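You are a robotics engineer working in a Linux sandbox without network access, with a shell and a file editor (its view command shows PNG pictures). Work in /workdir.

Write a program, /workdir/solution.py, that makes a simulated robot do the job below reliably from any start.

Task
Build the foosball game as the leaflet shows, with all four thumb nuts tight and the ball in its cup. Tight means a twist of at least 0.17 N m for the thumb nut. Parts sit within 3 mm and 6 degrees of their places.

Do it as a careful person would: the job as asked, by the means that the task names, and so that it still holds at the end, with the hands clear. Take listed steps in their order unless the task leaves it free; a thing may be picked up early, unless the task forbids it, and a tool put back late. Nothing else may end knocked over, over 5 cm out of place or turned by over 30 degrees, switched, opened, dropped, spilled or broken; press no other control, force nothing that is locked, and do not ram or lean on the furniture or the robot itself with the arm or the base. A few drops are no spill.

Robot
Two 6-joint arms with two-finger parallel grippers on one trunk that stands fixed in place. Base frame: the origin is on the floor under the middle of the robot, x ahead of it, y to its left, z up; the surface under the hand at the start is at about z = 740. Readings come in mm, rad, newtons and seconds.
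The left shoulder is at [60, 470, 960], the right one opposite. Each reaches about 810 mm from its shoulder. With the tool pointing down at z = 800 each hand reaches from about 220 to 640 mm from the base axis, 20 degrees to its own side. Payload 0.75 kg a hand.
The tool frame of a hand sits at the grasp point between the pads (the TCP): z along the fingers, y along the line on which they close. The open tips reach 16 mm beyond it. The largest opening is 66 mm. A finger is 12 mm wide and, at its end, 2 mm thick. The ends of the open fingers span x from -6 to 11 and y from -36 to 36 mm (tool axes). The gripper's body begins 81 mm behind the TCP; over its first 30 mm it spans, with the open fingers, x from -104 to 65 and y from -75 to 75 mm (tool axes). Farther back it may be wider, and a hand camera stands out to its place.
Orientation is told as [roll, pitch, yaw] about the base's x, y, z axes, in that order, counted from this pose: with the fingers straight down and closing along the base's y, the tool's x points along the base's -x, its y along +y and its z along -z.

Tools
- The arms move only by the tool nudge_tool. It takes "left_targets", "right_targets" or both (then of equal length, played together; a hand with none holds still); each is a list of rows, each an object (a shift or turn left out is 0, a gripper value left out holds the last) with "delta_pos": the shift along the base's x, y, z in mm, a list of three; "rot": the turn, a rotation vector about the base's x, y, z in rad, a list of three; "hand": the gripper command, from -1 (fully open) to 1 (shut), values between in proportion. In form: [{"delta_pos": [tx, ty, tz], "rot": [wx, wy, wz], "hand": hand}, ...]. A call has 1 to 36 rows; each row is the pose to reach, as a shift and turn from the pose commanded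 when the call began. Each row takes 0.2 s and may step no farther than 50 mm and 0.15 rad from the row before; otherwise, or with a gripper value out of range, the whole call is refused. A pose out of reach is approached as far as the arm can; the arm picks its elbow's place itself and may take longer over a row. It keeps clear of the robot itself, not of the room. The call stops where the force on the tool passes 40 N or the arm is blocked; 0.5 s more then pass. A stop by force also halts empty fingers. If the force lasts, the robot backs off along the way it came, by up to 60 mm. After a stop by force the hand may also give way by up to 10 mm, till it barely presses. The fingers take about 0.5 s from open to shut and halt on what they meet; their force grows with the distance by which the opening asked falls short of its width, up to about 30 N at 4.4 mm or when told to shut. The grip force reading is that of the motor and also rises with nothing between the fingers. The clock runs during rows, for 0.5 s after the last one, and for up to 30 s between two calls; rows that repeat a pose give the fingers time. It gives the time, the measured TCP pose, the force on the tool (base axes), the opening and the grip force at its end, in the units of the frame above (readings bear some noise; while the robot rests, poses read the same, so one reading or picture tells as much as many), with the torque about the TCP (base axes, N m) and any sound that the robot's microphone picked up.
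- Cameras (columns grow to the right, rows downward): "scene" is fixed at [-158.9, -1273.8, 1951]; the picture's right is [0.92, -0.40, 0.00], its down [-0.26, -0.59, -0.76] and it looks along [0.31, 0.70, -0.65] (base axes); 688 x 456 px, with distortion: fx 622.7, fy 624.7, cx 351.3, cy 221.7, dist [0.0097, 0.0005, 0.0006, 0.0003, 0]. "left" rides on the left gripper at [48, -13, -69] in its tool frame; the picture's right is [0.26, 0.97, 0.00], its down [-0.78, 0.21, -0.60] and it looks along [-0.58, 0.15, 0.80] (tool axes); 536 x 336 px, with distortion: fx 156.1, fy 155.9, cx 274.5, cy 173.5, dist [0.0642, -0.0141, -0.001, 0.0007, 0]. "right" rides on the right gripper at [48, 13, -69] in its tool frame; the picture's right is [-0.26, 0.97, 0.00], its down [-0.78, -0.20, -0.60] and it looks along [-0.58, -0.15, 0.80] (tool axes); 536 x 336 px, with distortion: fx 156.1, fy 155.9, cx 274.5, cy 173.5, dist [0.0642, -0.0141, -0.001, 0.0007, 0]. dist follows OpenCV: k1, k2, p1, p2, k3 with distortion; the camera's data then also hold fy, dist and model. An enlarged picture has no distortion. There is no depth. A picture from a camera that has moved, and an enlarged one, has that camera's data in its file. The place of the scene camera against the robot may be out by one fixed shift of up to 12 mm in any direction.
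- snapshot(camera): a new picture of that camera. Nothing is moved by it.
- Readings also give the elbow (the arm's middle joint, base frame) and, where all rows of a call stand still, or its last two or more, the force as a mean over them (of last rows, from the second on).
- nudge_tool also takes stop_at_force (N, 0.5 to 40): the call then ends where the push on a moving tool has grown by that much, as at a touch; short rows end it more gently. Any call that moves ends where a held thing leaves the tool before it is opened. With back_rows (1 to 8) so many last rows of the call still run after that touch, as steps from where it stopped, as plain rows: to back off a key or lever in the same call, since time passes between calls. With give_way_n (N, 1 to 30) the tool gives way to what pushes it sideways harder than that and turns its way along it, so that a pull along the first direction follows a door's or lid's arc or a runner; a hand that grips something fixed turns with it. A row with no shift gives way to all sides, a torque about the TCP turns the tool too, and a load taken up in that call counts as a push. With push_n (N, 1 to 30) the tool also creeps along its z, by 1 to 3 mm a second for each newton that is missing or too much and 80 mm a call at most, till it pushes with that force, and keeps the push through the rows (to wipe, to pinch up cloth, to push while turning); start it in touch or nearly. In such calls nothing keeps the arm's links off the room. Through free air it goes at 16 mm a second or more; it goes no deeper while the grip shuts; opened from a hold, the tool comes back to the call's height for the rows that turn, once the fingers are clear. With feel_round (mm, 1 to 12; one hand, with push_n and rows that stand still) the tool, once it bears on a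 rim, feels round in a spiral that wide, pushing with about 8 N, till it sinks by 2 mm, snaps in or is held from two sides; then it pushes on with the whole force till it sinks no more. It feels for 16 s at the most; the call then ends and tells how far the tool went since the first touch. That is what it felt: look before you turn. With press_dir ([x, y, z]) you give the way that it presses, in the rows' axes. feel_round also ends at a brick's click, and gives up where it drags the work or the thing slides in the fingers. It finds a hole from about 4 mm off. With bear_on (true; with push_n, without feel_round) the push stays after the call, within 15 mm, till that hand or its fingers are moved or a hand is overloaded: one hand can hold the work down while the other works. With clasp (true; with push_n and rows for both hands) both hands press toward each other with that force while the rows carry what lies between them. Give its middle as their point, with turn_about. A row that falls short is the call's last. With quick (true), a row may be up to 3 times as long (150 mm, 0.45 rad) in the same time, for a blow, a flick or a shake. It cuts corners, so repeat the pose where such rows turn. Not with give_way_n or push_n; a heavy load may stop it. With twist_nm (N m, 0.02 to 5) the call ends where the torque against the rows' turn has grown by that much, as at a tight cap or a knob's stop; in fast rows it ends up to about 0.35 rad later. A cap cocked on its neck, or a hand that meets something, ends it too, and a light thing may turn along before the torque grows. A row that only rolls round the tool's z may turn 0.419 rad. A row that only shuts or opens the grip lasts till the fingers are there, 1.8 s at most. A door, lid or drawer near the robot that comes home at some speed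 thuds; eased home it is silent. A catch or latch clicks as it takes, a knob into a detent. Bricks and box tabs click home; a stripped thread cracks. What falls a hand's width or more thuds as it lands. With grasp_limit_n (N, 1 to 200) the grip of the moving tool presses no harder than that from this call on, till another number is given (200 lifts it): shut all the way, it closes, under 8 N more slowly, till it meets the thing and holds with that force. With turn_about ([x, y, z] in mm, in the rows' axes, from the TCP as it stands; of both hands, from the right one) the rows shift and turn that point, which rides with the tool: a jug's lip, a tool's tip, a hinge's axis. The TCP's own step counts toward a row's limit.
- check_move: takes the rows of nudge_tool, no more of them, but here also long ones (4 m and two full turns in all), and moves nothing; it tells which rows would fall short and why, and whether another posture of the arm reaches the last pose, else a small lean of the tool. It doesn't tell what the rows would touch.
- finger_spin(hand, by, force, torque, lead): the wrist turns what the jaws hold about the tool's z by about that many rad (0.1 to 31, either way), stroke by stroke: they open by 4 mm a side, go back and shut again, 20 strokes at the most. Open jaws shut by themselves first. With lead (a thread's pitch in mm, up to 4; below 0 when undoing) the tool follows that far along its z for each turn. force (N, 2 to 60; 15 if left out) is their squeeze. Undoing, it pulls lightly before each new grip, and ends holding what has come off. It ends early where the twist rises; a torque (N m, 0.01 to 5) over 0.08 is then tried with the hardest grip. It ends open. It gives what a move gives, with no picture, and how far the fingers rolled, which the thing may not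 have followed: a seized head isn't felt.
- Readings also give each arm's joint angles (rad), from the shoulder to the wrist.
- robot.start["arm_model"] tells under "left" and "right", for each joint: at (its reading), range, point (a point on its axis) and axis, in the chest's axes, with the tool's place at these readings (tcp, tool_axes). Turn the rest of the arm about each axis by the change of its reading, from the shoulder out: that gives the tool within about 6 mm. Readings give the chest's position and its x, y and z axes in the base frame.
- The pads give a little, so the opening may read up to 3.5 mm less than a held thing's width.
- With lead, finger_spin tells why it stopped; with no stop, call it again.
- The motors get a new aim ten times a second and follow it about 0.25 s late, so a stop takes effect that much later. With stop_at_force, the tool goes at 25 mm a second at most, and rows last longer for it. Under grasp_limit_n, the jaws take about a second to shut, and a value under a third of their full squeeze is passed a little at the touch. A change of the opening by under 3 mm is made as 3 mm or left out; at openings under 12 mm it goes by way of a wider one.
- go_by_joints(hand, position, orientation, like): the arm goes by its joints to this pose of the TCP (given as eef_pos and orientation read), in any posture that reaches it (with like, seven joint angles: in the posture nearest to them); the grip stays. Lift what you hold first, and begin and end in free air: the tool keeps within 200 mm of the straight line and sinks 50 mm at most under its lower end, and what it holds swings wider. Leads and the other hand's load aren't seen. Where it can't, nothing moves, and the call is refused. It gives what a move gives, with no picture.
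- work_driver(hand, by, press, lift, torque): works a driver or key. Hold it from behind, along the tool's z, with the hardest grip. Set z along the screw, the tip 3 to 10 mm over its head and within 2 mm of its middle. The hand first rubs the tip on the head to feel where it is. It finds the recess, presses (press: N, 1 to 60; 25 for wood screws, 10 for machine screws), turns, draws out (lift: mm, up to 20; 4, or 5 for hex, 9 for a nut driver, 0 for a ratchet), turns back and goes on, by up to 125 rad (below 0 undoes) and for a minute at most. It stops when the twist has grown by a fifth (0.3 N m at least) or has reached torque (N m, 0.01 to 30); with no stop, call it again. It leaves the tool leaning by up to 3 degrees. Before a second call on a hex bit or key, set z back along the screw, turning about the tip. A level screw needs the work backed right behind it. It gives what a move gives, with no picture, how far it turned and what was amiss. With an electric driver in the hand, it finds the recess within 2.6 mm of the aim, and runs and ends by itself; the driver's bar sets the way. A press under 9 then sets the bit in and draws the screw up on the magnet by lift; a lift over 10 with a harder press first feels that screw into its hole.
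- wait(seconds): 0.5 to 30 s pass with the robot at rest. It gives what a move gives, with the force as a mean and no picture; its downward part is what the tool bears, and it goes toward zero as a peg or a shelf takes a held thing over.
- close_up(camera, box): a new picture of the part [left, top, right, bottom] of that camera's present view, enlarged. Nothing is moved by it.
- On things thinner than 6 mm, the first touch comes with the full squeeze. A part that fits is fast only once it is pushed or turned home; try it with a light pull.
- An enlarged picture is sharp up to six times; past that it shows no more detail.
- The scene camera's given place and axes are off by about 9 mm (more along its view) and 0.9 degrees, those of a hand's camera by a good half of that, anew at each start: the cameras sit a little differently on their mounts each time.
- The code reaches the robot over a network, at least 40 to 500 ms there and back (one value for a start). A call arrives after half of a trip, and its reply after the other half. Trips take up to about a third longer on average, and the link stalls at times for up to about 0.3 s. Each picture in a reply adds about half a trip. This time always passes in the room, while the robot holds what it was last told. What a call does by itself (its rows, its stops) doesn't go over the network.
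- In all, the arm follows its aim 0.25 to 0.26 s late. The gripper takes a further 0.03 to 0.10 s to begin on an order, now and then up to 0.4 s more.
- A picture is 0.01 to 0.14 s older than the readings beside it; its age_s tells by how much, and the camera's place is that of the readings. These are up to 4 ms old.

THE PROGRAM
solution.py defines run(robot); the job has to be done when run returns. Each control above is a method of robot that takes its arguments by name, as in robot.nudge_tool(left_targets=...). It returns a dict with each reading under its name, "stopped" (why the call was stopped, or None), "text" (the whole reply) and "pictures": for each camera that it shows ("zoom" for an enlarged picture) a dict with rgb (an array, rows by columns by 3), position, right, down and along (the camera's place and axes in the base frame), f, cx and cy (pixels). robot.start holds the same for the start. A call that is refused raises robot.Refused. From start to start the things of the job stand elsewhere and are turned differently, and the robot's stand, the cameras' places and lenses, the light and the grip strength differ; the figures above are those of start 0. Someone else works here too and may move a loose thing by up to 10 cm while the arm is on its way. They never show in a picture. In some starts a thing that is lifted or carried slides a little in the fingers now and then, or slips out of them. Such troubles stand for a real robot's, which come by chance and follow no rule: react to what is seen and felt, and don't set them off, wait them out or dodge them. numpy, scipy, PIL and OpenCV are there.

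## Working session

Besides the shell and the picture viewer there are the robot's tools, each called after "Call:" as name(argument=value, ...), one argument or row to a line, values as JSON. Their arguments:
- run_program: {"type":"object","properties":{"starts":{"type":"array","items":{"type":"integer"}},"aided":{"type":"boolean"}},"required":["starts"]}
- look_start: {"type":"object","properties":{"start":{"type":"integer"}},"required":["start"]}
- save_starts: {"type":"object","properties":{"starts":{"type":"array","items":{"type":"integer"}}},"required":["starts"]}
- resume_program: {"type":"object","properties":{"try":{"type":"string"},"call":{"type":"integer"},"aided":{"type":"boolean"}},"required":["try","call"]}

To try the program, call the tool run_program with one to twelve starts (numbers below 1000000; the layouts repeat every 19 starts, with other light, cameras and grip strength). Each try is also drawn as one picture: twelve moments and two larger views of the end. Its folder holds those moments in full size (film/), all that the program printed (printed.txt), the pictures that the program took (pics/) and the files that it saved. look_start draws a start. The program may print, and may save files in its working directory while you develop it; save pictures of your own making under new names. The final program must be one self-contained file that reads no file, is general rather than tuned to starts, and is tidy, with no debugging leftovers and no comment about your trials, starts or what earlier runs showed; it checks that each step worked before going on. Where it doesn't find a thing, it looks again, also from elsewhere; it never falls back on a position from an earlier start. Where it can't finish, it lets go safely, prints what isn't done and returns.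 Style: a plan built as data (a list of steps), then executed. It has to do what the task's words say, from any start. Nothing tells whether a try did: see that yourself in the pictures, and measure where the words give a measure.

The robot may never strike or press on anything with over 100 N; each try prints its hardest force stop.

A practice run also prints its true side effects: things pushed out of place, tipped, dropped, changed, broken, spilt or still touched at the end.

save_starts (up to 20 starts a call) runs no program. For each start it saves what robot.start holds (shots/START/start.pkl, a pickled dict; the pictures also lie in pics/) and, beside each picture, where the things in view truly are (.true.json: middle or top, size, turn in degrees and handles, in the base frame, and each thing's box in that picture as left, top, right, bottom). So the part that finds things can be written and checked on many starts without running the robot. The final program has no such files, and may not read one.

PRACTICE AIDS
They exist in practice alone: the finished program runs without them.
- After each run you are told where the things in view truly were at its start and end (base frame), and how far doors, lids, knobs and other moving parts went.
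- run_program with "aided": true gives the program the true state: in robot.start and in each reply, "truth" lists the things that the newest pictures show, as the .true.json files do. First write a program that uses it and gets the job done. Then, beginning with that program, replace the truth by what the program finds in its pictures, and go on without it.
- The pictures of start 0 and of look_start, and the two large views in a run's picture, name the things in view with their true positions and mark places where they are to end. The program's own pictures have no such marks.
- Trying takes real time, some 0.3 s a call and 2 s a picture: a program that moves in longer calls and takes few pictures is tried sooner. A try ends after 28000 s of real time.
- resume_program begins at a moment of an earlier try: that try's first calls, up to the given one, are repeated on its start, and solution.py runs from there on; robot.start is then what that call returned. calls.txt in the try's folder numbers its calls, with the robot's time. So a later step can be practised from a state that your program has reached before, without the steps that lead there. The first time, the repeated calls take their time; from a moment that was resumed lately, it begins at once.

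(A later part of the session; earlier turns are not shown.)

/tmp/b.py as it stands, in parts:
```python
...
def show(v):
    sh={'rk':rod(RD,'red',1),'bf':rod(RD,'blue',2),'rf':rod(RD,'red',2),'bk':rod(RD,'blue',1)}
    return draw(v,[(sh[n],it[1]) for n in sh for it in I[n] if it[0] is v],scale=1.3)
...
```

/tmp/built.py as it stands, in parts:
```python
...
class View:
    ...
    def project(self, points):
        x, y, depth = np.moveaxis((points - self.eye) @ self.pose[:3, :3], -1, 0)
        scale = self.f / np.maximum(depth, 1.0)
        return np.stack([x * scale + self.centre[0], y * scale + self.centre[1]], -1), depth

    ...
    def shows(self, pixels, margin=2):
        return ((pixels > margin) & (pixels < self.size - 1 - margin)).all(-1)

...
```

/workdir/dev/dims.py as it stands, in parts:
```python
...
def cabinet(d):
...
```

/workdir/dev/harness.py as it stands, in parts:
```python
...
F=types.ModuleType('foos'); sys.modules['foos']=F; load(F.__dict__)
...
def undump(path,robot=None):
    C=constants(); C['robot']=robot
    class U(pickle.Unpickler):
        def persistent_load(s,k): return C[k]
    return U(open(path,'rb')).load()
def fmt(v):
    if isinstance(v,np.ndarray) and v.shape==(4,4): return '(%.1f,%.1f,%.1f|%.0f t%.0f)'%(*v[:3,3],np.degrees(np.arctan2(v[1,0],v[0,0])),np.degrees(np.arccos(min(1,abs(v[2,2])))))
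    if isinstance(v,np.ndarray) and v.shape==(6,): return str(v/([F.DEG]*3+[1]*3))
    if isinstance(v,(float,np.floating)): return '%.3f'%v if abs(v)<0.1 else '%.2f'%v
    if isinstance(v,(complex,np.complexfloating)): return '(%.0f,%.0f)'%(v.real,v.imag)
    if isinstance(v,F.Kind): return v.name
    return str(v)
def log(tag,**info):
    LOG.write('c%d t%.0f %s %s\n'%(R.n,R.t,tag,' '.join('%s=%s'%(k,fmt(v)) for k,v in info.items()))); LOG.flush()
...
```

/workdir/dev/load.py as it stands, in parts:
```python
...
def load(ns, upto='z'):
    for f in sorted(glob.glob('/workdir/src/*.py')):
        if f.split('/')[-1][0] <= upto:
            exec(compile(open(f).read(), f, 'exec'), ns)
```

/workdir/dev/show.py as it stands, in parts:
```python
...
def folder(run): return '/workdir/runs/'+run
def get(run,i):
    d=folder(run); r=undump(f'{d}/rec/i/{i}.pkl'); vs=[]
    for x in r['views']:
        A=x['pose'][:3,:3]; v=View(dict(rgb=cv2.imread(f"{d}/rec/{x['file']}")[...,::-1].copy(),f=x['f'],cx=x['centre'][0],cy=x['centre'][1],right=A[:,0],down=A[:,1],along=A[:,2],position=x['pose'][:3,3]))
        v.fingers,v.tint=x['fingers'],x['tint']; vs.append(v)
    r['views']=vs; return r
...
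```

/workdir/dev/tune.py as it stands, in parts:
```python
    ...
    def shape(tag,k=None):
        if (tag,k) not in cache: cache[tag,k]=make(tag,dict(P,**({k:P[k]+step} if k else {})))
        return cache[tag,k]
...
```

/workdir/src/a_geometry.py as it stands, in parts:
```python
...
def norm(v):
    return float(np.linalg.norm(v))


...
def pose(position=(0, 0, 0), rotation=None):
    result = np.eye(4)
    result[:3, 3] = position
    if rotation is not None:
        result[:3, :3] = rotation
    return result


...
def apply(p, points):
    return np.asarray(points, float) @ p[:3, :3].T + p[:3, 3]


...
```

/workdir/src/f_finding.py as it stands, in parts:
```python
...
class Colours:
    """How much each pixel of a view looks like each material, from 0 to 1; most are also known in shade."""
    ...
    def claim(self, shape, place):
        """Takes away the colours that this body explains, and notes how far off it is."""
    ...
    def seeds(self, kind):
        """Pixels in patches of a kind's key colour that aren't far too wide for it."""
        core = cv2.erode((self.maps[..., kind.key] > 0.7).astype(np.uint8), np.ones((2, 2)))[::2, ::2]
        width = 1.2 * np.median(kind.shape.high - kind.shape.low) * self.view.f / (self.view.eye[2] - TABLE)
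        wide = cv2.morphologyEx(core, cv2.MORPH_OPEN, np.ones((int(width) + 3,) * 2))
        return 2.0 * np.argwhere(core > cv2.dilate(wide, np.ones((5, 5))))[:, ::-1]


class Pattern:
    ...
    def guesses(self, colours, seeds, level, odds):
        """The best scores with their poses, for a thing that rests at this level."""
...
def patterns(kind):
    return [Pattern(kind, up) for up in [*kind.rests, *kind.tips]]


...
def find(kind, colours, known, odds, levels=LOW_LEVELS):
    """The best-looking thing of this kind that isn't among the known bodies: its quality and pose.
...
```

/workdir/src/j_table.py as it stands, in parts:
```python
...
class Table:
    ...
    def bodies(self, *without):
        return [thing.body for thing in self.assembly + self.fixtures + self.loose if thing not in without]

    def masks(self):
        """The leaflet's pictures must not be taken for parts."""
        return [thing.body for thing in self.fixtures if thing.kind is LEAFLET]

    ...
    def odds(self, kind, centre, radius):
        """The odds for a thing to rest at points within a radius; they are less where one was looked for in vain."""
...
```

```bash
cd /workdir && ls shots | tr '\n' ' '; (timeout 570 python3 dev/t_first.py 049 > /tmp/a.out 2>&1 &) ; timeout 520 python3 dev/t_first.py 048 > /tmp/b.out 2>&1; sleep 45; cat /tmp/a.out /tmp/b.out
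```

```text
0 1 10 11 12 13 14 15 16 17 18 2 3 4 5 6 7 8 9 049 15 goals 0.97 t3 0.94 t1 miss []  38s
049 16 goals 0.85 t15 0.87 t3 miss []  43s
049 17 goals 0.86 t1 0.84 t1 miss ['ball']  40s
049 18 goals 0.90 t1 0.89 t2 miss ['thumb nut']  44s
049  0 goals 0.92 t0 0.67 t17 miss [] !goal 0.67 (469.2,605.0,751.7|179 t17) 35s
049  1 goals 0.85 t1 0.81 t0 miss ['thumb nut']  40s
049  2 goals 0.83 t2 0.82 t1 miss []  38s
049  3 goals 0.88 t8 0.85 t19 miss ['thumb nut', 'thumb nut', 'thumb nut']  36s
049  5 goals 0.89 t1 0.84 t3 miss ['red forward rod', 'thumb nut']  40s
049  7 goals 0.92 t2 0.90 t1 miss ['red forward rod', 'blue forward rod']  35s
049  8 goals 0.89 t1 0.87 t2 miss []  30s
048 14 goals 0.84 t2 0.82 t1 miss ['thumb nut']  36s
048 15 goals 0.95 t2 0.91 t2 miss []  40s
048 16 goals 0.91 t0 0.88 t12 miss []  40s
048 17 goals 0.86 t1 0.59 t23 miss [] !goal 0.59 (574.7,711.0,744.2|90 t23) 47s
048 18 goals 0.88 t1 0.64 t4 miss ['thumb nut'] !goal 0.64 (279.3,270.0,746.2|1 t4) 43s
048  0 goals 0.91 t1 0.89 t0 miss []  37s
048  2 goals 0.82 t3 0.82 t1 miss []  37s
048  4 goals 0.92 t1 0.61 t19 miss [] !goal 0.61 (230.0,-237.6,746.5|179 t19) 35s
048  6 goals 0.91 t11 0.82 t1 miss []  35s
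048  9 goals 0.90 t0 0.87 t1 miss ['thumb nut']  34s
```

```bash
cd /workdir && cat > /tmp/t14.py <<'E'
import sys; A=sys.argv[1:]; sys.argv=['x']; exec(open('/workdir/dev/show.py').read().split("if __name__")[0])
import re,json
F.record=lambda *a,**k:None
ims=[]
for run in A[0].split(','):
    L=open(folder(run)+'/log.txt').read().split('CHECKPOINT')[0]; ck=min(int(x.split('ck')[-1][:-4]) for x in glob.glob(folder(run)+'/ck*'))
    T=undump(folder(run)+'/ck%d.pkl'%ck).table; T.phantoms=[]; T.borders=[(1,0,STAND_FRONT)]; T.fixtures=T.fixtures[:1]; T.loose=[]
    TT=json.load(open(glob.glob('/workdir/shots/%d/pics/*scene.true.json'%(int(run[9:])%19))[0])); TT=TT['things'] if isinstance(TT,dict) else TT
    tg=[np.array(x['centre']) for x in TT if x['name']=='goal']
    colours=[Colours(get(run,int(i))['views'][0],T.masks()) for i in re.findall(r'#(\d+) tile',L)[:8]]
    for c in colours: c.claim(*T.cabinet.body)
    known=T.bodies(); odds=T.odds(GOAL,T.cabinet.pose[:3,3],700)
    q,p=find(GOAL,colours,known,odds); known.append((GOAL.shape,p))
    for c in colours: c.claim(*known[-1])
    t=max(tg,key=lambda g:norm(g[:2]-p[:2,3])); seeds=[c.seeds(GOAL) for c in colours]
    G=sorted([(s,k,pl) for k,pt in enumerate(patterns(GOAL)[:3]) for lv in LOW_LEVELS for s,pl in pt.guesses(colours,seeds,TABLE+lv,odds)],key=lambda g:-g[0])
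    print(run,t,[(round(s,2),k,fmt(pl)) for s,k,pl in G[:3]]); print('  true:',[(n,round(s,2),k,fmt(pl)) for n,(s,k,pl) in enumerate(G) if norm((apply(pl,GOAL.shape.middle)-t)[:2])<15][:2])
    for c in colours:
        px=c.view.project(t+EZ*25)[0]
        if c.view.shows(px,30) and c.free[int(px[1]),int(px[0])]:
            x,y=px.astype(int); x=np.clip(x,60,475); y=np.clip(y,60,275); ims.append(np.vstack([c.view.rgb[y-60:y+60,x-60:x+60],(c.maps[y-60:y+60,x-60:x+60,[WHITE]*3]*255).astype(np.uint8)]))
cv2.imwrite('/tmp/m.png',cv2.resize(np.hstack(ims[:13])[...,::-1],None,fx=1,fy=1))
E
python3 /tmp/t14.py 049_start38,048_start17,048_start18,048_start23
```

```text
049_start38 [ 378. -340.  773.] [(np.float32(0.71), 0, '(464.9,602.0,740.0|1 t0)'), (np.float32(0.71), 0, '(464.9,601.3,740.0|-180 t0)'), (np.float32(0.7), 0, '(458.2,588.7,768.0|1 t0)')]
  true: [(22, np.float32(0.66), 0, '(378.1,-344.6,754.0|-84 t0)'), (25, np.float32(0.66), 0, '(378.9,-350.8,754.0|85 t0)')]
048_start17 [ 516. -240.  773.] [(np.float32(0.76), 0, '(267.9,273.9,768.0|-47 t0)'), (np.float32(0.74), 0, '(260.1,266.4,768.0|-47 t0)'), (np.float32(0.73), 0, '(274.4,272.4,768.0|-47 t0)')]
  true: [(62, np.float32(0.65), 0, '(514.5,-245.0,768.0|-84 t0)'), (87, np.float32(0.64), 0, '(513.9,-245.1,768.0|97 t0)')]
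048_start18 [ 478. -335.  773.] [(np.float32(0.75), 0, '(245.9,259.1,768.0|121 t0)'), (np.float32(0.74), 0, '(245.9,259.2,768.0|109 t0)'), (np.float32(0.74), 0, '(246.8,173.5,754.0|133 t0)')]
  true: [(195, np.float32(0.64), 0, '(483.6,-326.4,740.0|-84 t0)'), (231, np.float32(0.63), 0, '(487.8,-326.7,740.0|-96 t0)')]
048_start23 [ 428. -340.  773.] [(np.float32(0.77), 0, '(230.3,-230.8,768.0|49 t0)'), (np.float32(0.74), 0, '(215.9,-222.9,754.0|61 t0)'), (np.float32(0.74), 0, '(241.5,-245.6,768.0|-144 t0)')]
  true: [(212, np.float32(0.63), 0, '(436.2,-336.8,740.0|-84 t0)'), (264, np.float32(0.62), 0, '(436.2,-336.8,740.0|-96 t0)')]Traceback (most recent call last):
  File "/tmp/t14.py", line 22, in <module>
    cv2.imwrite('/tmp/m.png',cv2.resize(np.hstack(ims[:13])[...,::-1],None,fx=1,fy=1))
                                        ~~~~~~~~~^^^^^^^^^^
    return _nx.concatenate(arrs, 1, dtype=dtype, casting=casting)
           ~~~~~~~~~~~~~~~^^^^^^^^^^^^^^^^^^^^^^^^^^^^^^^^^^^^^^^
ValueError: all the input array dimensions except for the concatenation axis must match exactly, but along dimension 0, the array at index 0 has size 240 and the array at index 1 has size 234
```

View /tmp/m.png

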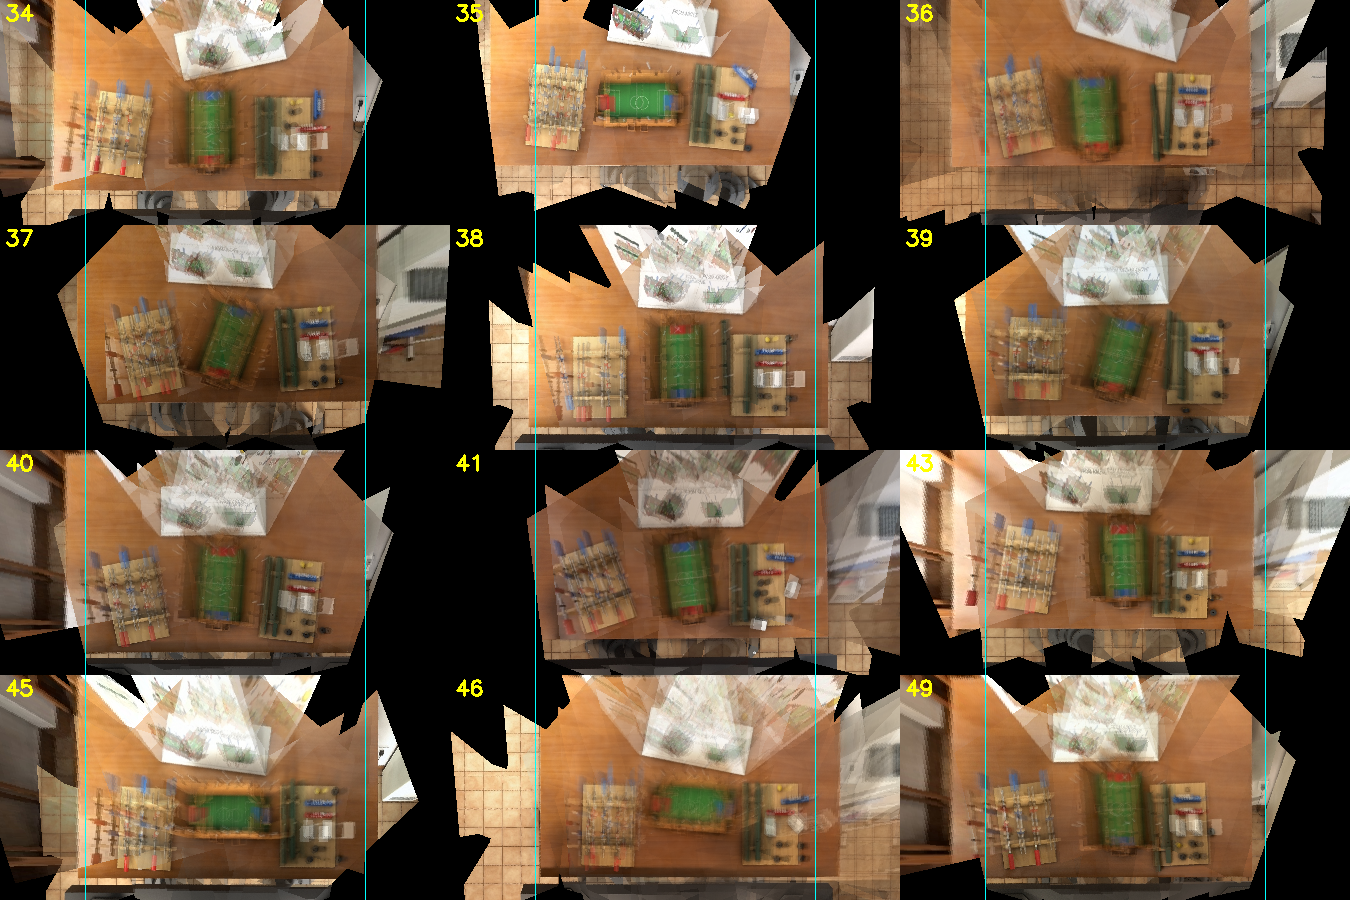

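```bash
cd /workdir; wc -l src/*.py; ls dev runs | tail -70
```

```text
   133 src/a_geometry.py
   172 src/b_solids.py
   115 src/c_parts.py
   146 src/d_kinds.py
   247 src/e_vision.py
   278 src/f_finding.py
    63 src/g_kinematics.py
   269 src/h_arm.py
   106 src/i_calibration.py
   211 src/j_table.py
   182 src/k_legs.py
   176 src/l_station.py
   279 src/m_scout.py
   460 src/n_hands.py
   201 src/o_builder.py
  3038 total
026_start6
026_start9
027_start1
027_start3
028_start3
029_start3
030_start3
031_start3
032_start3
033_start3
034_start3
035_start3
036_start0
036_start1
036_start2
036_start4
036_start5
036_start7
037_start0
038_start0
038_start12
038_start2
038_start6
038_start8
038_start9
039_start2
040_start2
041_start1
041_start10
041_start12
041_start2
041_start4
041_start8
042_start1
042_start11
042_start13
042_start27
042_start29
042_start3
042_start5
042_start7
043_start13
044_start13
045_start13
046_start13
047_start13
048_start14
048_start15
048_start16
048_start17
048_start18
048_start19
048_start21
048_start23
048_start25
048_start28
049_start34
049_start35
049_start36
049_start37
049_start38
049_start39
049_start40
049_start41
049_start43
049_start45
049_start46
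049_start49
m12.pkl
m2.pkl
```

```bash
cd /workdir; cat src/f_finding.py src/j_table.py
```

```text
# ---------------------------------------------------------------- finding things by their colours

BLACK, WHITE, SHADE_PRICE = MATERIAL["black"], MATERIAL["white"], 0.6
TINTED = [MATERIAL[name] for name in ("table", "wood", "red", "blue", "brass", "yellow")]


class Colours:
    """How much each pixel of a view looks like each material, from 0 to 1; most are also known in shade."""

    def __init__(self, view, masks=()):
        self.view = view
        weights = np.float32([1, 1, 0.7]) / 0.09
        image = (view.image - view.tint).astype(np.float32) * weights
        gaps, dim = ((looks ** 2).sum(1) - 2 * image @ looks.T for looks in (LOOKS * weights, SHADED * weights))
        gaps[..., TINTED] = np.minimum(gaps[..., TINTED], dim[..., TINTED] + 1.5)
        gaps[..., BLACK] = np.minimum(gaps[..., BLACK], np.minimum(dim[..., BLACK], gaps[..., MATERIAL["hole"]]))
        gaps[..., WHITE] = np.min([gaps[..., WHITE], gaps[..., MATERIAL["net"]] + SHADE_PRICE, dim[..., WHITE] + 1.5], axis=0)
        self.maps = np.exp((gaps.min(-1, keepdims=True) - gaps) / 2).astype(np.float16)
        columns, rows = np.arange(2, view.size[0], 4), np.arange(2, view.size[1], 4)
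        rays = view.rays(grid(columns, rows))
        covered = (cast(view.blockers() + list(masks), view.eye, rays)[3] >= 0) | (rays[:, 2] > -0.45)
        covered = cv2.dilate(covered.reshape(len(columns), -1).T.astype(np.uint8), np.ones((3, 3)))
        self.free = np.pad(cv2.resize(covered, tuple(view.size), interpolation=cv2.INTER_NEAREST)[1:-1, 1:-1] == 0, 1)
        self.maps *= self.free[..., None]
        self.depths = np.full(self.free.shape, np.inf, np.float32)

    def index(self, pixels):
        x, y = (np.clip(pixels[..., k] + 0.5, 0, self.view.size[k] - 1).astype(np.int32) for k in (0, 1))
        return y * int(self.view.size[0]) + x

    def at(self, pixels, materials):
        """The likeness at these pixels, and whether they are in sight."""
        index = self.index(pixels)
        return self.maps.take(index * len(COLOURS) + materials), self.free.take(index)

    def hidden(self, points):
        """Whether points lie behind a claimed body."""
        return np.linalg.norm(points - self.view.eye, axis=-1) > self.depths.take(self.index(self.view.project(points)[0])) + 25

    def patch(self, shape, place, most):
        """A grid of pixels over a body, as columns and rows."""
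        pixels = self.view.project(apply(place, block(shape.low - 4, shape.high + 4)))[0]
        low, high = np.clip(pixels.min(0), 0, self.view.size), np.clip(pixels.max(0), 0, self.view.size)
        stride = int(math.sqrt(np.prod(high - low) / most)) + 1
        return [np.arange(int(a), int(b), stride) for a, b in zip(low, high)], stride

    def claim(self, shape, place):
        """Takes away the colours that this body explains, and notes how far off it is."""
        (xs, ys), stride = self.patch(shape, place, 20000)
        if not len(xs) * len(ys):
            return
        distance, shown, _, owner = cast([(shape, place)], self.view.eye, self.view.rays(grid(xs, ys)))
        window = self.depths[ys[0]:ys[-1] + 1, xs[0]:xs[-1] + 1]
        np.minimum(window, cv2.resize(distance.reshape(len(xs), -1).T, window.shape[::-1], interpolation=cv2.INTER_NEAREST), window)
        for material in np.unique(shown[owner == 0]):
            mask = np.zeros(self.free.shape, np.uint8)
            x, y = grid(xs, ys)[(owner == 0) & (shown == material)].astype(int).T
            mask[y, x] = 1
            self.maps[cv2.dilate(mask, np.ones((stride + 3, stride + 3))) > 0, material] = 0

    def seeds(self, kind):
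        """Pixels in patches of a kind's key colour that aren't far too wide for it."""
        core = cv2.erode((self.maps[..., kind.key] > 0.7).astype(np.uint8), np.ones((2, 2)))[::2, ::2]
        width = 1.2 * np.median(kind.shape.high - kind.shape.low) * self.view.f / (self.view.eye[2] - TABLE)
        wide = cv2.morphologyEx(core, cv2.MORPH_OPEN, np.ones((int(width) + 3,) * 2))
        return 2.0 * np.argwhere(core > cv2.dilate(wide, np.ones((5, 5))))[:, ::-1]


class Pattern:
    """Points on top of a resting thing with their colours, and a ring round it that lacks its key colour."""

    def __init__(self, kind, up):
        self.rest = kind.resting(up)
        corners = apply(self.rest, kind.shape.corners)[:, :2]
        self.step = float(np.clip(np.ptp(corners, axis=0).min() / 4.5, 4, 12))
        cell = self.step / 4
        xs, ys = (np.arange(low - 3 * self.step, high + 3 * self.step, cell) for low, high in zip(corners.min(0), corners.max(0)))
        height, material = from_above(kind.shape, self.rest, grid(xs, ys))
        points, solid = np.c_[grid(xs, ys), height], np.isfinite(height)

        def depth(mask):
            return distance_transform_edt(mask.reshape(len(xs), -1)).ravel() * cell

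        groups = []
        for shown in np.unique(material[solid]):
            inside = depth(solid & (material == shown))
            if inside.max() >= 2.4 and (shown not in UNSURE or shown == np.bincount(material[solid]).argmax() == MATERIAL["net"]):
                count = int(np.clip(math.sqrt((inside > 0).sum()) * cell / 2, 5, 30))
                groups.append((scattered(points[inside >= min(inside.max(), self.step) * 0.55], count), shown, 1))
            if shown == kind.key:
                self.anchor = points[np.argmax(np.minimum(inside, 2 * self.step) - 0.02 * np.linalg.norm(points, axis=1).clip(0, 400))]
        gap = depth(~solid)
        ring = scattered(points[(gap > 0.9 * self.step) & (gap < 1.4 * self.step), :2], 28)
        nearest = np.linalg.norm(ring[:, None] - points[solid, :2], axis=2).argmin(1)
        groups.append((np.c_[ring, points[solid, 2][nearest]], kind.key, -1))
        order = np.argsort(np.hstack([np.linspace(0, 1, len(group[0])) for group in groups]), kind="stable")
        self.points = (np.vstack([group[0] for group in groups]) - self.anchor)[order]
        self.materials, self.signs = (np.hstack([np.full(len(g[0]), g[k]) for g in groups])[order] for k in (1, 2))
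        self.reach = np.linalg.norm(self.points[:, :2], axis=1).max()
        same = len(kind.twins) if up[2] ** 2 > 0.99 and (len(kind.twins) > 2 or norm(self.anchor[:2]) < self.step) else 1
        most = 40 * DEG if kind.square else math.pi / same
        self.yaws = np.arange(-most, most, np.clip(1.2 * self.step / self.reach, 1.5 * DEG, 30 * DEG))

    def scores(self, colours, anchors, yaws, most=None):
        x, y, z = self.points[:most].T
        cos, sin = np.cos(yaws)[:, None], np.sin(yaws)[:, None]
        points = anchors[:, None] + np.stack([cos * x - sin * y, sin * x + cos * y, z + 0 * cos], -1)
        likeness, seen = totals = np.zeros((2,) + points.shape[:2], np.float32)
        for c in colours:
            near = c.view.may_show(anchors, 0.4 * self.reach) & ~(c.hidden(anchors) & (self.reach < 60))
            totals[:, near] += c.at(c.view.project(points[near])[0], self.materials[:most])
        mean, inside = (likeness + 0.04) / (seen + 0.1), self.signs[:most] > 0
        return mean[:, inside].mean(1) - 0.6 * mean[:, ~inside].mean(1)

    def guesses(self, colours, seeds, level, odds):
        """The best scores with their poses, for a thing that rests at this level."""
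        anchors = np.vstack([c.view.on_level(pixels, level + self.anchor[2]) for c, pixels in zip(colours, seeds)])
        anchors = anchors[odds(anchors - EZ * self.anchor[2]) > 0]
        anchors = anchors[np.unique(np.rint(anchors[:, :2] / self.step), axis=0, return_index=True)[1]]
        anchors, yaws = np.repeat(anchors, len(self.yaws), 0), np.tile(self.yaws, len(anchors))
        for most, keep in ((10, 4000), (24, 600), (None, 200)):
            scores = np.hstack([self.scores(colours, anchors[k:k + 20000], yaws[k:k + 20000], most)
                                for k in range(0, len(yaws) + 1, 20000)])
            best = np.argsort(-scores)[:keep]
            scores, anchors, yaws = scores[best], anchors[best], yaws[best]
        return [(score, flat_pose(*anchor, yaw) @ shifted(self.rest, -self.anchor))
                for score, anchor, yaw in zip(scores, anchors, yaws)]


LOW_LEVELS, ALL_LEVELS = (0, 14, 28), (0, 14, 28, 55, 85)
UNSURE = [MATERIAL[name] for name in ("steel", "net", "hole", "bore", "brass", "skin")]


def scattered(points, count):
    """Some of the points, each as far as can be from those before it."""
    chosen, gaps = [0], np.full(len(points), np.inf)
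    while len(chosen) < min(count, len(points)):
        gaps = np.minimum(gaps, np.linalg.norm(points - points[chosen[-1]], axis=1))
        chosen.append(gaps.argmax())
    return points[chosen]


@functools.lru_cache(maxsize=None)
def patterns(kind):
    return [Pattern(kind, up) for up in [*kind.rests, *kind.tips]]


def likeness(colours, kind, place, others):
    """How well the colours in and round a thing's outline agree with this pose, up to 1.

    Every patch of the thing counts alike, however small it shows.
    """
    values, cells, spill = [np.zeros(0)], [np.zeros((0, 3))], 0.0
    for c in colours:
        (xs, ys), stride = c.patch(kind.shape, place, 6000)
        if min(len(xs), len(ys)) < 3:
            continue
        rays = c.view.rays(grid(xs, ys))
        distance, shown, _, owner = cast([(kind.shape, place)] + list(others), c.view.eye, rays)
        value, seen = c.at(grid(xs, ys), np.where(owner == 0, shown, kind.key))
        inside = seen & (owner == 0) & ~np.isin(shown, UNSURE)
        beside = distance_transform_edt((owner != 0).reshape(len(xs), -1)).ravel()
        beside = seen & (beside * stride > 1.5) & (beside < 5) & ((owner < 0) | (shown != kind.key))
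        spill += value[beside].sum(dtype=float)
        points = apply(inverse(place), c.view.eye + rays[inside] * distance[inside, None])
        values.append(value[inside])
        cells.append(np.c_[np.rint(points[:, :2] / (kind.shape.reach / 4)), shown[inside] == kind.key])
    values, cell = np.hstack(values), np.unique(np.vstack(cells), axis=0, return_inverse=True)[1].ravel()
    counts = np.bincount(cell)
    weights = np.minimum(counts, 25)
    return float(np.bincount(cell, values) / counts @ weights / (weights.sum() + 5) * len(values) / (len(values) + spill + 1))


def loose_doubt(kind, place, angle, shift, eye):
    """The doubt about a thing's pose: an angle in degrees, a shift in mm, and twice that toward the eye."""
    middle, halves = apply(place, kind.shape.middle), (kind.shape.high - kind.shape.low) / 2
    angles = np.minimum(angle, 2.5 * shift / np.sqrt(halves @ halves - halves ** 2) / DEG)
    return (spread(angles, shift, place, middle - place[:3, 3])
            + spread(0, (0, 0, 2 * shift), axes=swing(EZ, unit(eye - middle))) + kind.sway(place))


def in_sight(colours, kind, place):
    """The share of a thing that at least one of the views shows."""
    points = apply(place @ inverse(patterns(kind)[0].rest), patterns(kind)[0].points + patterns(kind)[0].anchor)
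    return np.any([c.at(c.view.project(points)[0], 0)[1] for c in colours], axis=0).mean()


def uncovered(views, kind, place, known):
    """From 1 down to 0 as the known bodies would hide most of a thing from each of the views."""
    points = apply(place, kind.skin[::len(kind.skin) // 60 + 1])
    shares = [(cast(known, view.eye, unit(points - view.eye))[0] > np.linalg.norm(points - view.eye, axis=1) - 8).mean() for view in views]
    return min(1.0, max(shares) / 0.6)


def supported(kind, place, known, eye):
    """From 1 down to 0 as a thing at this pose would hang in the air or be sunk in the ground."""
    relief, points = Relief(known), apply(place, kind.skin)
    afloat = min(relief.gap(points, 8), points[:, 2].min() - TABLE - 20)
    sunk = -relief.gap(points, -16)
    return float(np.clip(1.5 - (max(afloat, sunk) - 0.03 * norm(eye - place[:3, 3])) / 10, 0, 1))


def judge(kind, colours, place, doubt, known):
    """Fits a thing to the views: how sure it is that it is there, and its pose."""
    views = [c.view for c in colours]
    found = fit(views, kind.shape, place, doubt, known)
    quality = math.sqrt(found.share * likeness(colours, kind, found.pose, known))
    if known and not kind.square:
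        quality *= uncovered(views, kind, found.pose, known)
    return quality * (supported(kind, found.pose, known, views[0].eye) if known else 1.0), found.pose


def within(centre, radius):
    """The odds for a thing that is somewhere within a radius of a point."""
    return lambda points: np.linalg.norm(points[..., :2] - centre[:2], axis=-1) < radius


def find(kind, colours, known, odds, levels=LOW_LEVELS):
    """The best-looking thing of this kind that isn't among the known bodies: its quality and pose.

    `odds` tells for some points how believable it is, from 0 to 1, that the thing rests there.
    """
    seeds = [c.seeds(kind) for c in colours]
    guesses = [(score - 0.03 * (pattern is not patterns(kind)[0]), place) for pattern in patterns(kind)[:len(kind.rests) if levels is LOW_LEVELS else None]
               for level in ((0,) if kind.square else levels) for score, place in pattern.guesses(colours, seeds, TABLE + level, odds)]
    guesses.sort(key=lambda guess: -guess[0])
    tried, best, small = [], (0.0, None), kind.shape.reach < 60
    for score, place in guesses:
        enough = 4 if kind.shape.reach > 100 else 10 if kind.shape.reach > 30 or best[0] > 0.75 else 45
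        if len(tried) >= enough or score < max(0.3, guesses[0][0] - 0.3 - 0.2 * (best[0] < 0.6)):
            break
        middle = apply(place, kind.shape.middle)
        there = [p for p in tried if norm(middle - apply(p, kind.shape.middle)) < 20]
        if len(there) > 3 or any(p[2, :3] @ place[2, :3] > 0.8 and (len(kind.twins) > 1 and p[2, 2] > 0.9 or p[:3, 0] @ place[:3, 0] > 0.7)
                                 for p in there):
            continue
        tried.append(place)
        best_placed = sorted(colours, key=lambda c: norm(c.view.eye - middle) + 1e3 * (small * c.hidden(middle) - in_sight([c], kind, place)))[:3]
        eye = best_placed[0].view.eye
        doubt = (spread((0.4, 0.4, 3), (12, 20, 2), place) if kind.square
                 else loose_doubt(kind, place, 8, 0.7 * patterns(kind)[0].step, eye))
        quality, place = judge(kind, best_placed, place, doubt, known)
        if len(colours) > 1 and quality > 0.4 and in_sight(best_placed[:1], kind, place) > 0.8:
            quality = max(quality, judge(kind, best_placed[:1], place, loose_doubt(kind, place, 2, 2, eye), known)[0])
        quality *= min(1.0, in_sight(colours, kind, place) / (0.4 if kind.square else 0.8))
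        quality *= max(odds(apply(place, kind.shape.middle)), 0.65)
        if quality > best[0]:
            best = quality, place
    return best


def find_all(kinds, colours, known, odds, nooks):
    """One thing for each kind of the list, as far as they show; the surest takes its pixels first.

    The last views may be of `nooks`: each of these is also searched alone, and then a doubtful match will do.
    """
    def best(kind):
        groups = [colours] + [[c] for c in colours[len(colours) - nooks:]]
        finds = [find(kind, group, known, odds(kind), ALL_LEVELS if nooks else LOW_LEVELS) for group in groups]
        return max(finds, key=lambda offer: offer[0])

    kinds, known, things, offers = list(kinds), list(known), [], {}
    while kinds:
        offers = {kind: offers.get(kind) or best(kind) for kind in set(kinds)}
        good = [kind for kind in offers if offers[kind][0] >= (0.5 if nooks else kind.sure)]
        if not good:
            break
        kind = max(good, key=lambda k: offers[k][0])
        things.append(Thing(kind, offers[kind][1]))
        record("found", None, kind=kind, quality=offers[kind][0], pose=offers[kind][1])
        kinds.remove(kind)
        known.append(things[-1].body)
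        for c in colours:
            c.claim(*known[-1])
        offers = {other: offer for other, offer in offers.items() if other.key != kind.key}
    return things


# ---------------------------------------------------------------- what stands where

CELL, MAP_ORIGIN, MAP_SIZE = 2.0, np.array([60.0, -800.0]), np.array([480, 800])
STAND_FRONT, STAND_TOP = 175.0, 825.0


@functools.lru_cache(maxsize=80)
def stamp(shape, packed_pose):
    """The cells of the map under a body, and its heights there."""
    place = np.frombuffer(packed_pose).reshape(4, 4)
    corners = (apply(place, shape.corners)[:, :2] - MAP_ORIGIN) / CELL
    low = np.clip(corners.min(0).astype(int), 0, MAP_SIZE - 1)
    high = np.clip(corners.max(0).astype(int) + 2, low + 1, MAP_SIZE)
    heights = from_above(shape, place, grid(*map(np.arange, low, high)) * CELL + MAP_ORIGIN)[0]
    return tuple(map(slice, low, high)), heights.reshape(high - low).astype(np.float32)


def inset(borders, x, y):
    """How far points are within the table's borders, each of which is a normal and an offset."""
    return functools.reduce(np.minimum, (a * x + b * y - offset for a, b, offset in borders))


class Relief:
    """The height of the highest thing over each spot."""

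    def __init__(self, bodies, borders=((1, 0, 0),)):
        heights = np.full(MAP_SIZE, TABLE, np.float32)
        xs, ys = (low + CELL * np.arange(size, dtype=np.float32) for low, size in zip(MAP_ORIGIN, MAP_SIZE))
        heights[inset(borders, xs[:, None], ys) < 0] = 0
        heights[xs < STAND_FRONT] = STAND_TOP
        for shape, place in bodies:
            cells, tops = stamp(shape, place.tobytes())
            heights[cells] = np.maximum(heights[cells], tops)
        self.layers = {0: heights}

    def layer(self, margin):
        """The greatest height within a margin of each spot; with a margin below 0, the least."""
        if margin not in self.layers:
            disc = cv2.getStructuringElement(cv2.MORPH_ELLIPSE, (2 * int(abs(margin) / CELL) + 1,) * 2)
            self.layers[margin] = (cv2.dilate if margin > 0 else cv2.erode)(self.layers[0], disc)
        return self.layers[margin]

    def under(self, points, margin=0):
        x, y = np.moveaxis(np.clip((points[..., :2] - MAP_ORIGIN) / CELL + 0.5, 0, MAP_SIZE - 1).astype(int), -1, 0)
        return self.layer(margin)[x, y]

    def gap(self, points, margin=0):
        """How high the lowest of each set of points is over what lies under it."""
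        return (points[..., 2] - self.under(points, margin)).min(-1)


class Table:
    """All that is known to be on the table, and its borders."""

    def __init__(self, cabinet):
        self.cabinet, self.borders = Thing(FRAME, cabinet), [(1, 0, STAND_FRONT)]
        self.fixtures, self.loose, self.seated, self.phantoms = [], [], {}, []

    @property
    def assembly(self):
        return [self.cabinet, *self.seated.values()]

    def bodies(self, *without):
        return [thing.body for thing in self.assembly + self.fixtures + self.loose if thing not in without]

    def masks(self):
        """The leaflet's pictures must not be taken for parts."""
        return [thing.body for thing in self.fixtures if thing.kind is LEAFLET]

    def relief(self, *without):
        return Relief(self.bodies(*without), self.borders)

    def bears(self, points):
        return inset(self.borders, points[..., 0], points[..., 1]) > 0

    def odds(self, kind, centre, radius):
        """The odds for a thing to rest at points within a radius; they are less where one was looked for in vain."""
        relief, overhang = self.relief(*self.loose), 100 * (kind.shape.reach > 30)

        def at(points):
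            lowest, highest, level = relief.under(points, -12), relief.under(points, 16), points[..., 2]
            odds = 1.0 * within(centre, radius)(points) * self.bears(points) * (level > lowest - 18) * (level < highest + 30 + overhang)
            for thing in self.phantoms:
                odds = odds * np.where(within(thing.middle, 20 * (thing.kind is kind))(points), 0.8, 1)
            return odds

        return at

    def sunken(self, thing):
        """How deep a thing seems to be in the table or the tray, where it cannot be."""
        corners = apply(thing.pose, thing.kind.shape.corners)
        lowest = corners[corners[:, 2] < corners[:, 2].min() + 1.5]
        ground = min(np.median(self.relief(*self.loose).under(lowest)), TABLE + BOARD)
        return max(0.0, ground - lowest[:, 2].min())

    def inside(self):
        """The loose things that lie in or on the cabinet."""
        local = inverse(self.cabinet.pose)
        return [t for t in self.loose if (np.abs(apply(local, t.middle) - (0, 0, 100)) < (147, 85, 75)).all()]

    def move_cabinet(self, place):
        change = place @ np.linalg.inv(self.cabinet.pose)
        for thing in self.assembly + self.inside():
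            thing.pose = change @ thing.pose


# ---------------------------------------------------------------- the gripper's bulk

def finger_points():
    """Points on both shut fingers, tips first."""
    points = []
    for z in (16, 12, 7, 0, -8, -18, -30, -44, -60, -76):
        share = min((16 - z) / 60, 1)
        xs = np.linspace(-2.5 - 20 * share, 8 + 14 * share, 3 + int(3 * share))
        points += [(x, s * (0.1 + y), z) for x in xs for y in (4.7 * share, 1.7 + 23.3 * share) for s in SIDES]
    return np.array(points)


FINGER_POINTS, TIP_POINTS = finger_points(), 12
BODY_POINTS = np.vstack([
    grid(np.linspace(-25, 25, 4), np.linspace(-75, 75, 10), [-75]), grid((38, 52, 66), (-36, -12, 12, 36), (-65, -92)),
    grid(np.linspace(-110, -50, 5), (-25, 0, 25), [-89]), grid([-110], (-25, 0, 25), (-112, -135)),
    grid((-40, 0, 40), (-40, 0, 40), (-135, -180, -230))])
GRAZE = 8.0
PAD, CAMERA = np.array([2.7, 0.0, 16.0]), np.array([48.0, 0.0, -69.0])


def carried(tools, points):
    """Points in the tool's frame (one set, or a set for each), at each of these tool poses."""
    return points @ np.swapaxes(tools[..., :3, :3], -1, -2) + tools[..., None, :3, 3]


def opened(openings):
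    return FINGER_POINTS + np.sign(FINGER_POINTS * EY) * np.asarray(openings, float)[..., None, None] / 2


BULK = np.vstack([opened(OPEN)[::3], opened(OPEN)[:TIP_POINTS], BODY_POINTS])


def cramped(tools):
    """Whether the hand would be so near the robot's own stand that it isn't let go there."""
    near = tools[..., 0, 3] < STAND_FRONT + 260
    bulk = carried(tools[near], BULK)
    near[near] = ((bulk[..., 0] < STAND_FRONT + 14) & (bulk[..., 2] < STAND_TOP + 12)).any(-1)
    return near


def snags(relief, tools, openings):
    """What it costs that the gripper comes near other things at these poses; inf where it would strike them."""
    fingers = carried(tools, opened(openings))
    cost = sum(price * (relief.gap(fingers, margin) < 0.3) for margin, price in ((0, GRAZE), (2, 1.8), (4, 0.6), (8, 0.25)))
    strikes = (relief.gap(fingers[:, :TIP_POINTS]) < 0.3) | (relief.gap(fingers) < -14)
    return np.where(strikes | (relief.gap(carried(tools, BODY_POINTS), 8) < 2), np.inf, cost)


def roomiest(arm, tools, relief):
    """The first of these poses that the open hand reaches well clear of everything; else the best of them."""
    tools = np.array([arm.within_reach(tool) for tool in tools])
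    return tools[np.argmax(np.minimum(relief.gap(carried(tools, BULK), 8), 6) + np.minimum(arm.room(tools), 0) - 50 * cramped(tools))]


def beside(arm, tool, distance, relief):
    """A pose at one side of this one, from which a second look tells how far away things are."""
    sides = sorted(SIDES, key=lambda side: -min(arm.room(tool @ pose(EY * side * distance)), 20))
    return roomiest(arm, [shifted(tool @ pose(EY * side * distance), EZ * rise) for rise in (5, 25, 45) for side in sides], relief)


def route(arm, goal, relief, load=np.zeros((0, 3))):
    """Readings along a way to a tool pose: straight up, across no higher than needed, to a halt, and straight down."""
    start, bulk = arm.tool, np.vstack([BULK, opened(0)[:TIP_POINTS], load])

    def column(tool, level, pull):
        heights = np.linspace(0, max(0.0, level - tool[2, 3]), int(max(0.0, level - tool[2, 3]) / 25) + 2)
        return [arm.within_reach(shifted(tool, EZ * h), pull * (h == heights[-1])) for h in heights[1:]]

    for pull, rise in itertools.product((0, 90), range(0, 260, 25)):
        level = min(start[2, 3], goal[2, 3]) + rise
        up, down = column(start, level, pull), column(goal, level, pull)
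        across = arm.arc(up[-1], down[-1])
        tools = [up[-1]] + [arm.tool_at(read) for read in across]
        tools = np.array(tools + [between(a, b, 0.5) for a, b in zip(tools, tools[1:])])
        if relief.gap(carried(tools, bulk), 16).min() > 16 + 0.05 * np.abs(load).max(initial=0):
            rising, sinking = ([arm.reading_for(tool) for tool in part] for part in (up, down[-2::-1] + [goal]))
            before = (rising + across)[-2]
            braking = [before + (across[-1] - before) * share for share in (0.55, 0.85, 1, 1)]
            return rising + across[:-1] + braking + sinking
    raise Trouble(f"there is no free way for the {arm.side} arm")


def viewpoint(arm, points, distance, directions, relief, bodies=()):
    """The cost of the best tool pose from which the camera sees these points along one of the directions, and the pose.

    Earlier directions are preferred. The fingers hide the lower part of the picture.
    """
    target, best = points.mean(0), (np.inf, None)
    for rank, direction in enumerate(unit(directions)):
        eye = target - distance * direction
        rays = unit(points - eye)
        hidden = (cast(bodies, eye, rays)[0] < np.linalg.norm(points - eye, axis=1) - 25).mean()
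        cameras = pose(eye, swing(EZ, direction)) @ spins(24) @ pose(rotation=turn(-EX * 30 * DEG))
        tools = cameras @ inverse(arm.mount)
        x, y, z = np.moveaxis(rays @ cameras[:, :3, :3], -1, 0)
        missed = ((np.abs(x) > 1.6 * z) | (y < -1.07 * z) | (y > -0.2 * z)).mean(1)
        swung = np.abs(arm.link.angles(tools)[:, 5] - arm.read[5])
        costs = 0.1 * rank + 3 * missed + 3 * hidden + 0.02 * swung
        costs[(arm.room(tools) < 4) | (relief.gap(carried(tools, BULK), 16) < 20)] = np.inf
        if costs.min() < best[0]:
            best = costs.min(), tools[costs.argmin()]
    return best
```

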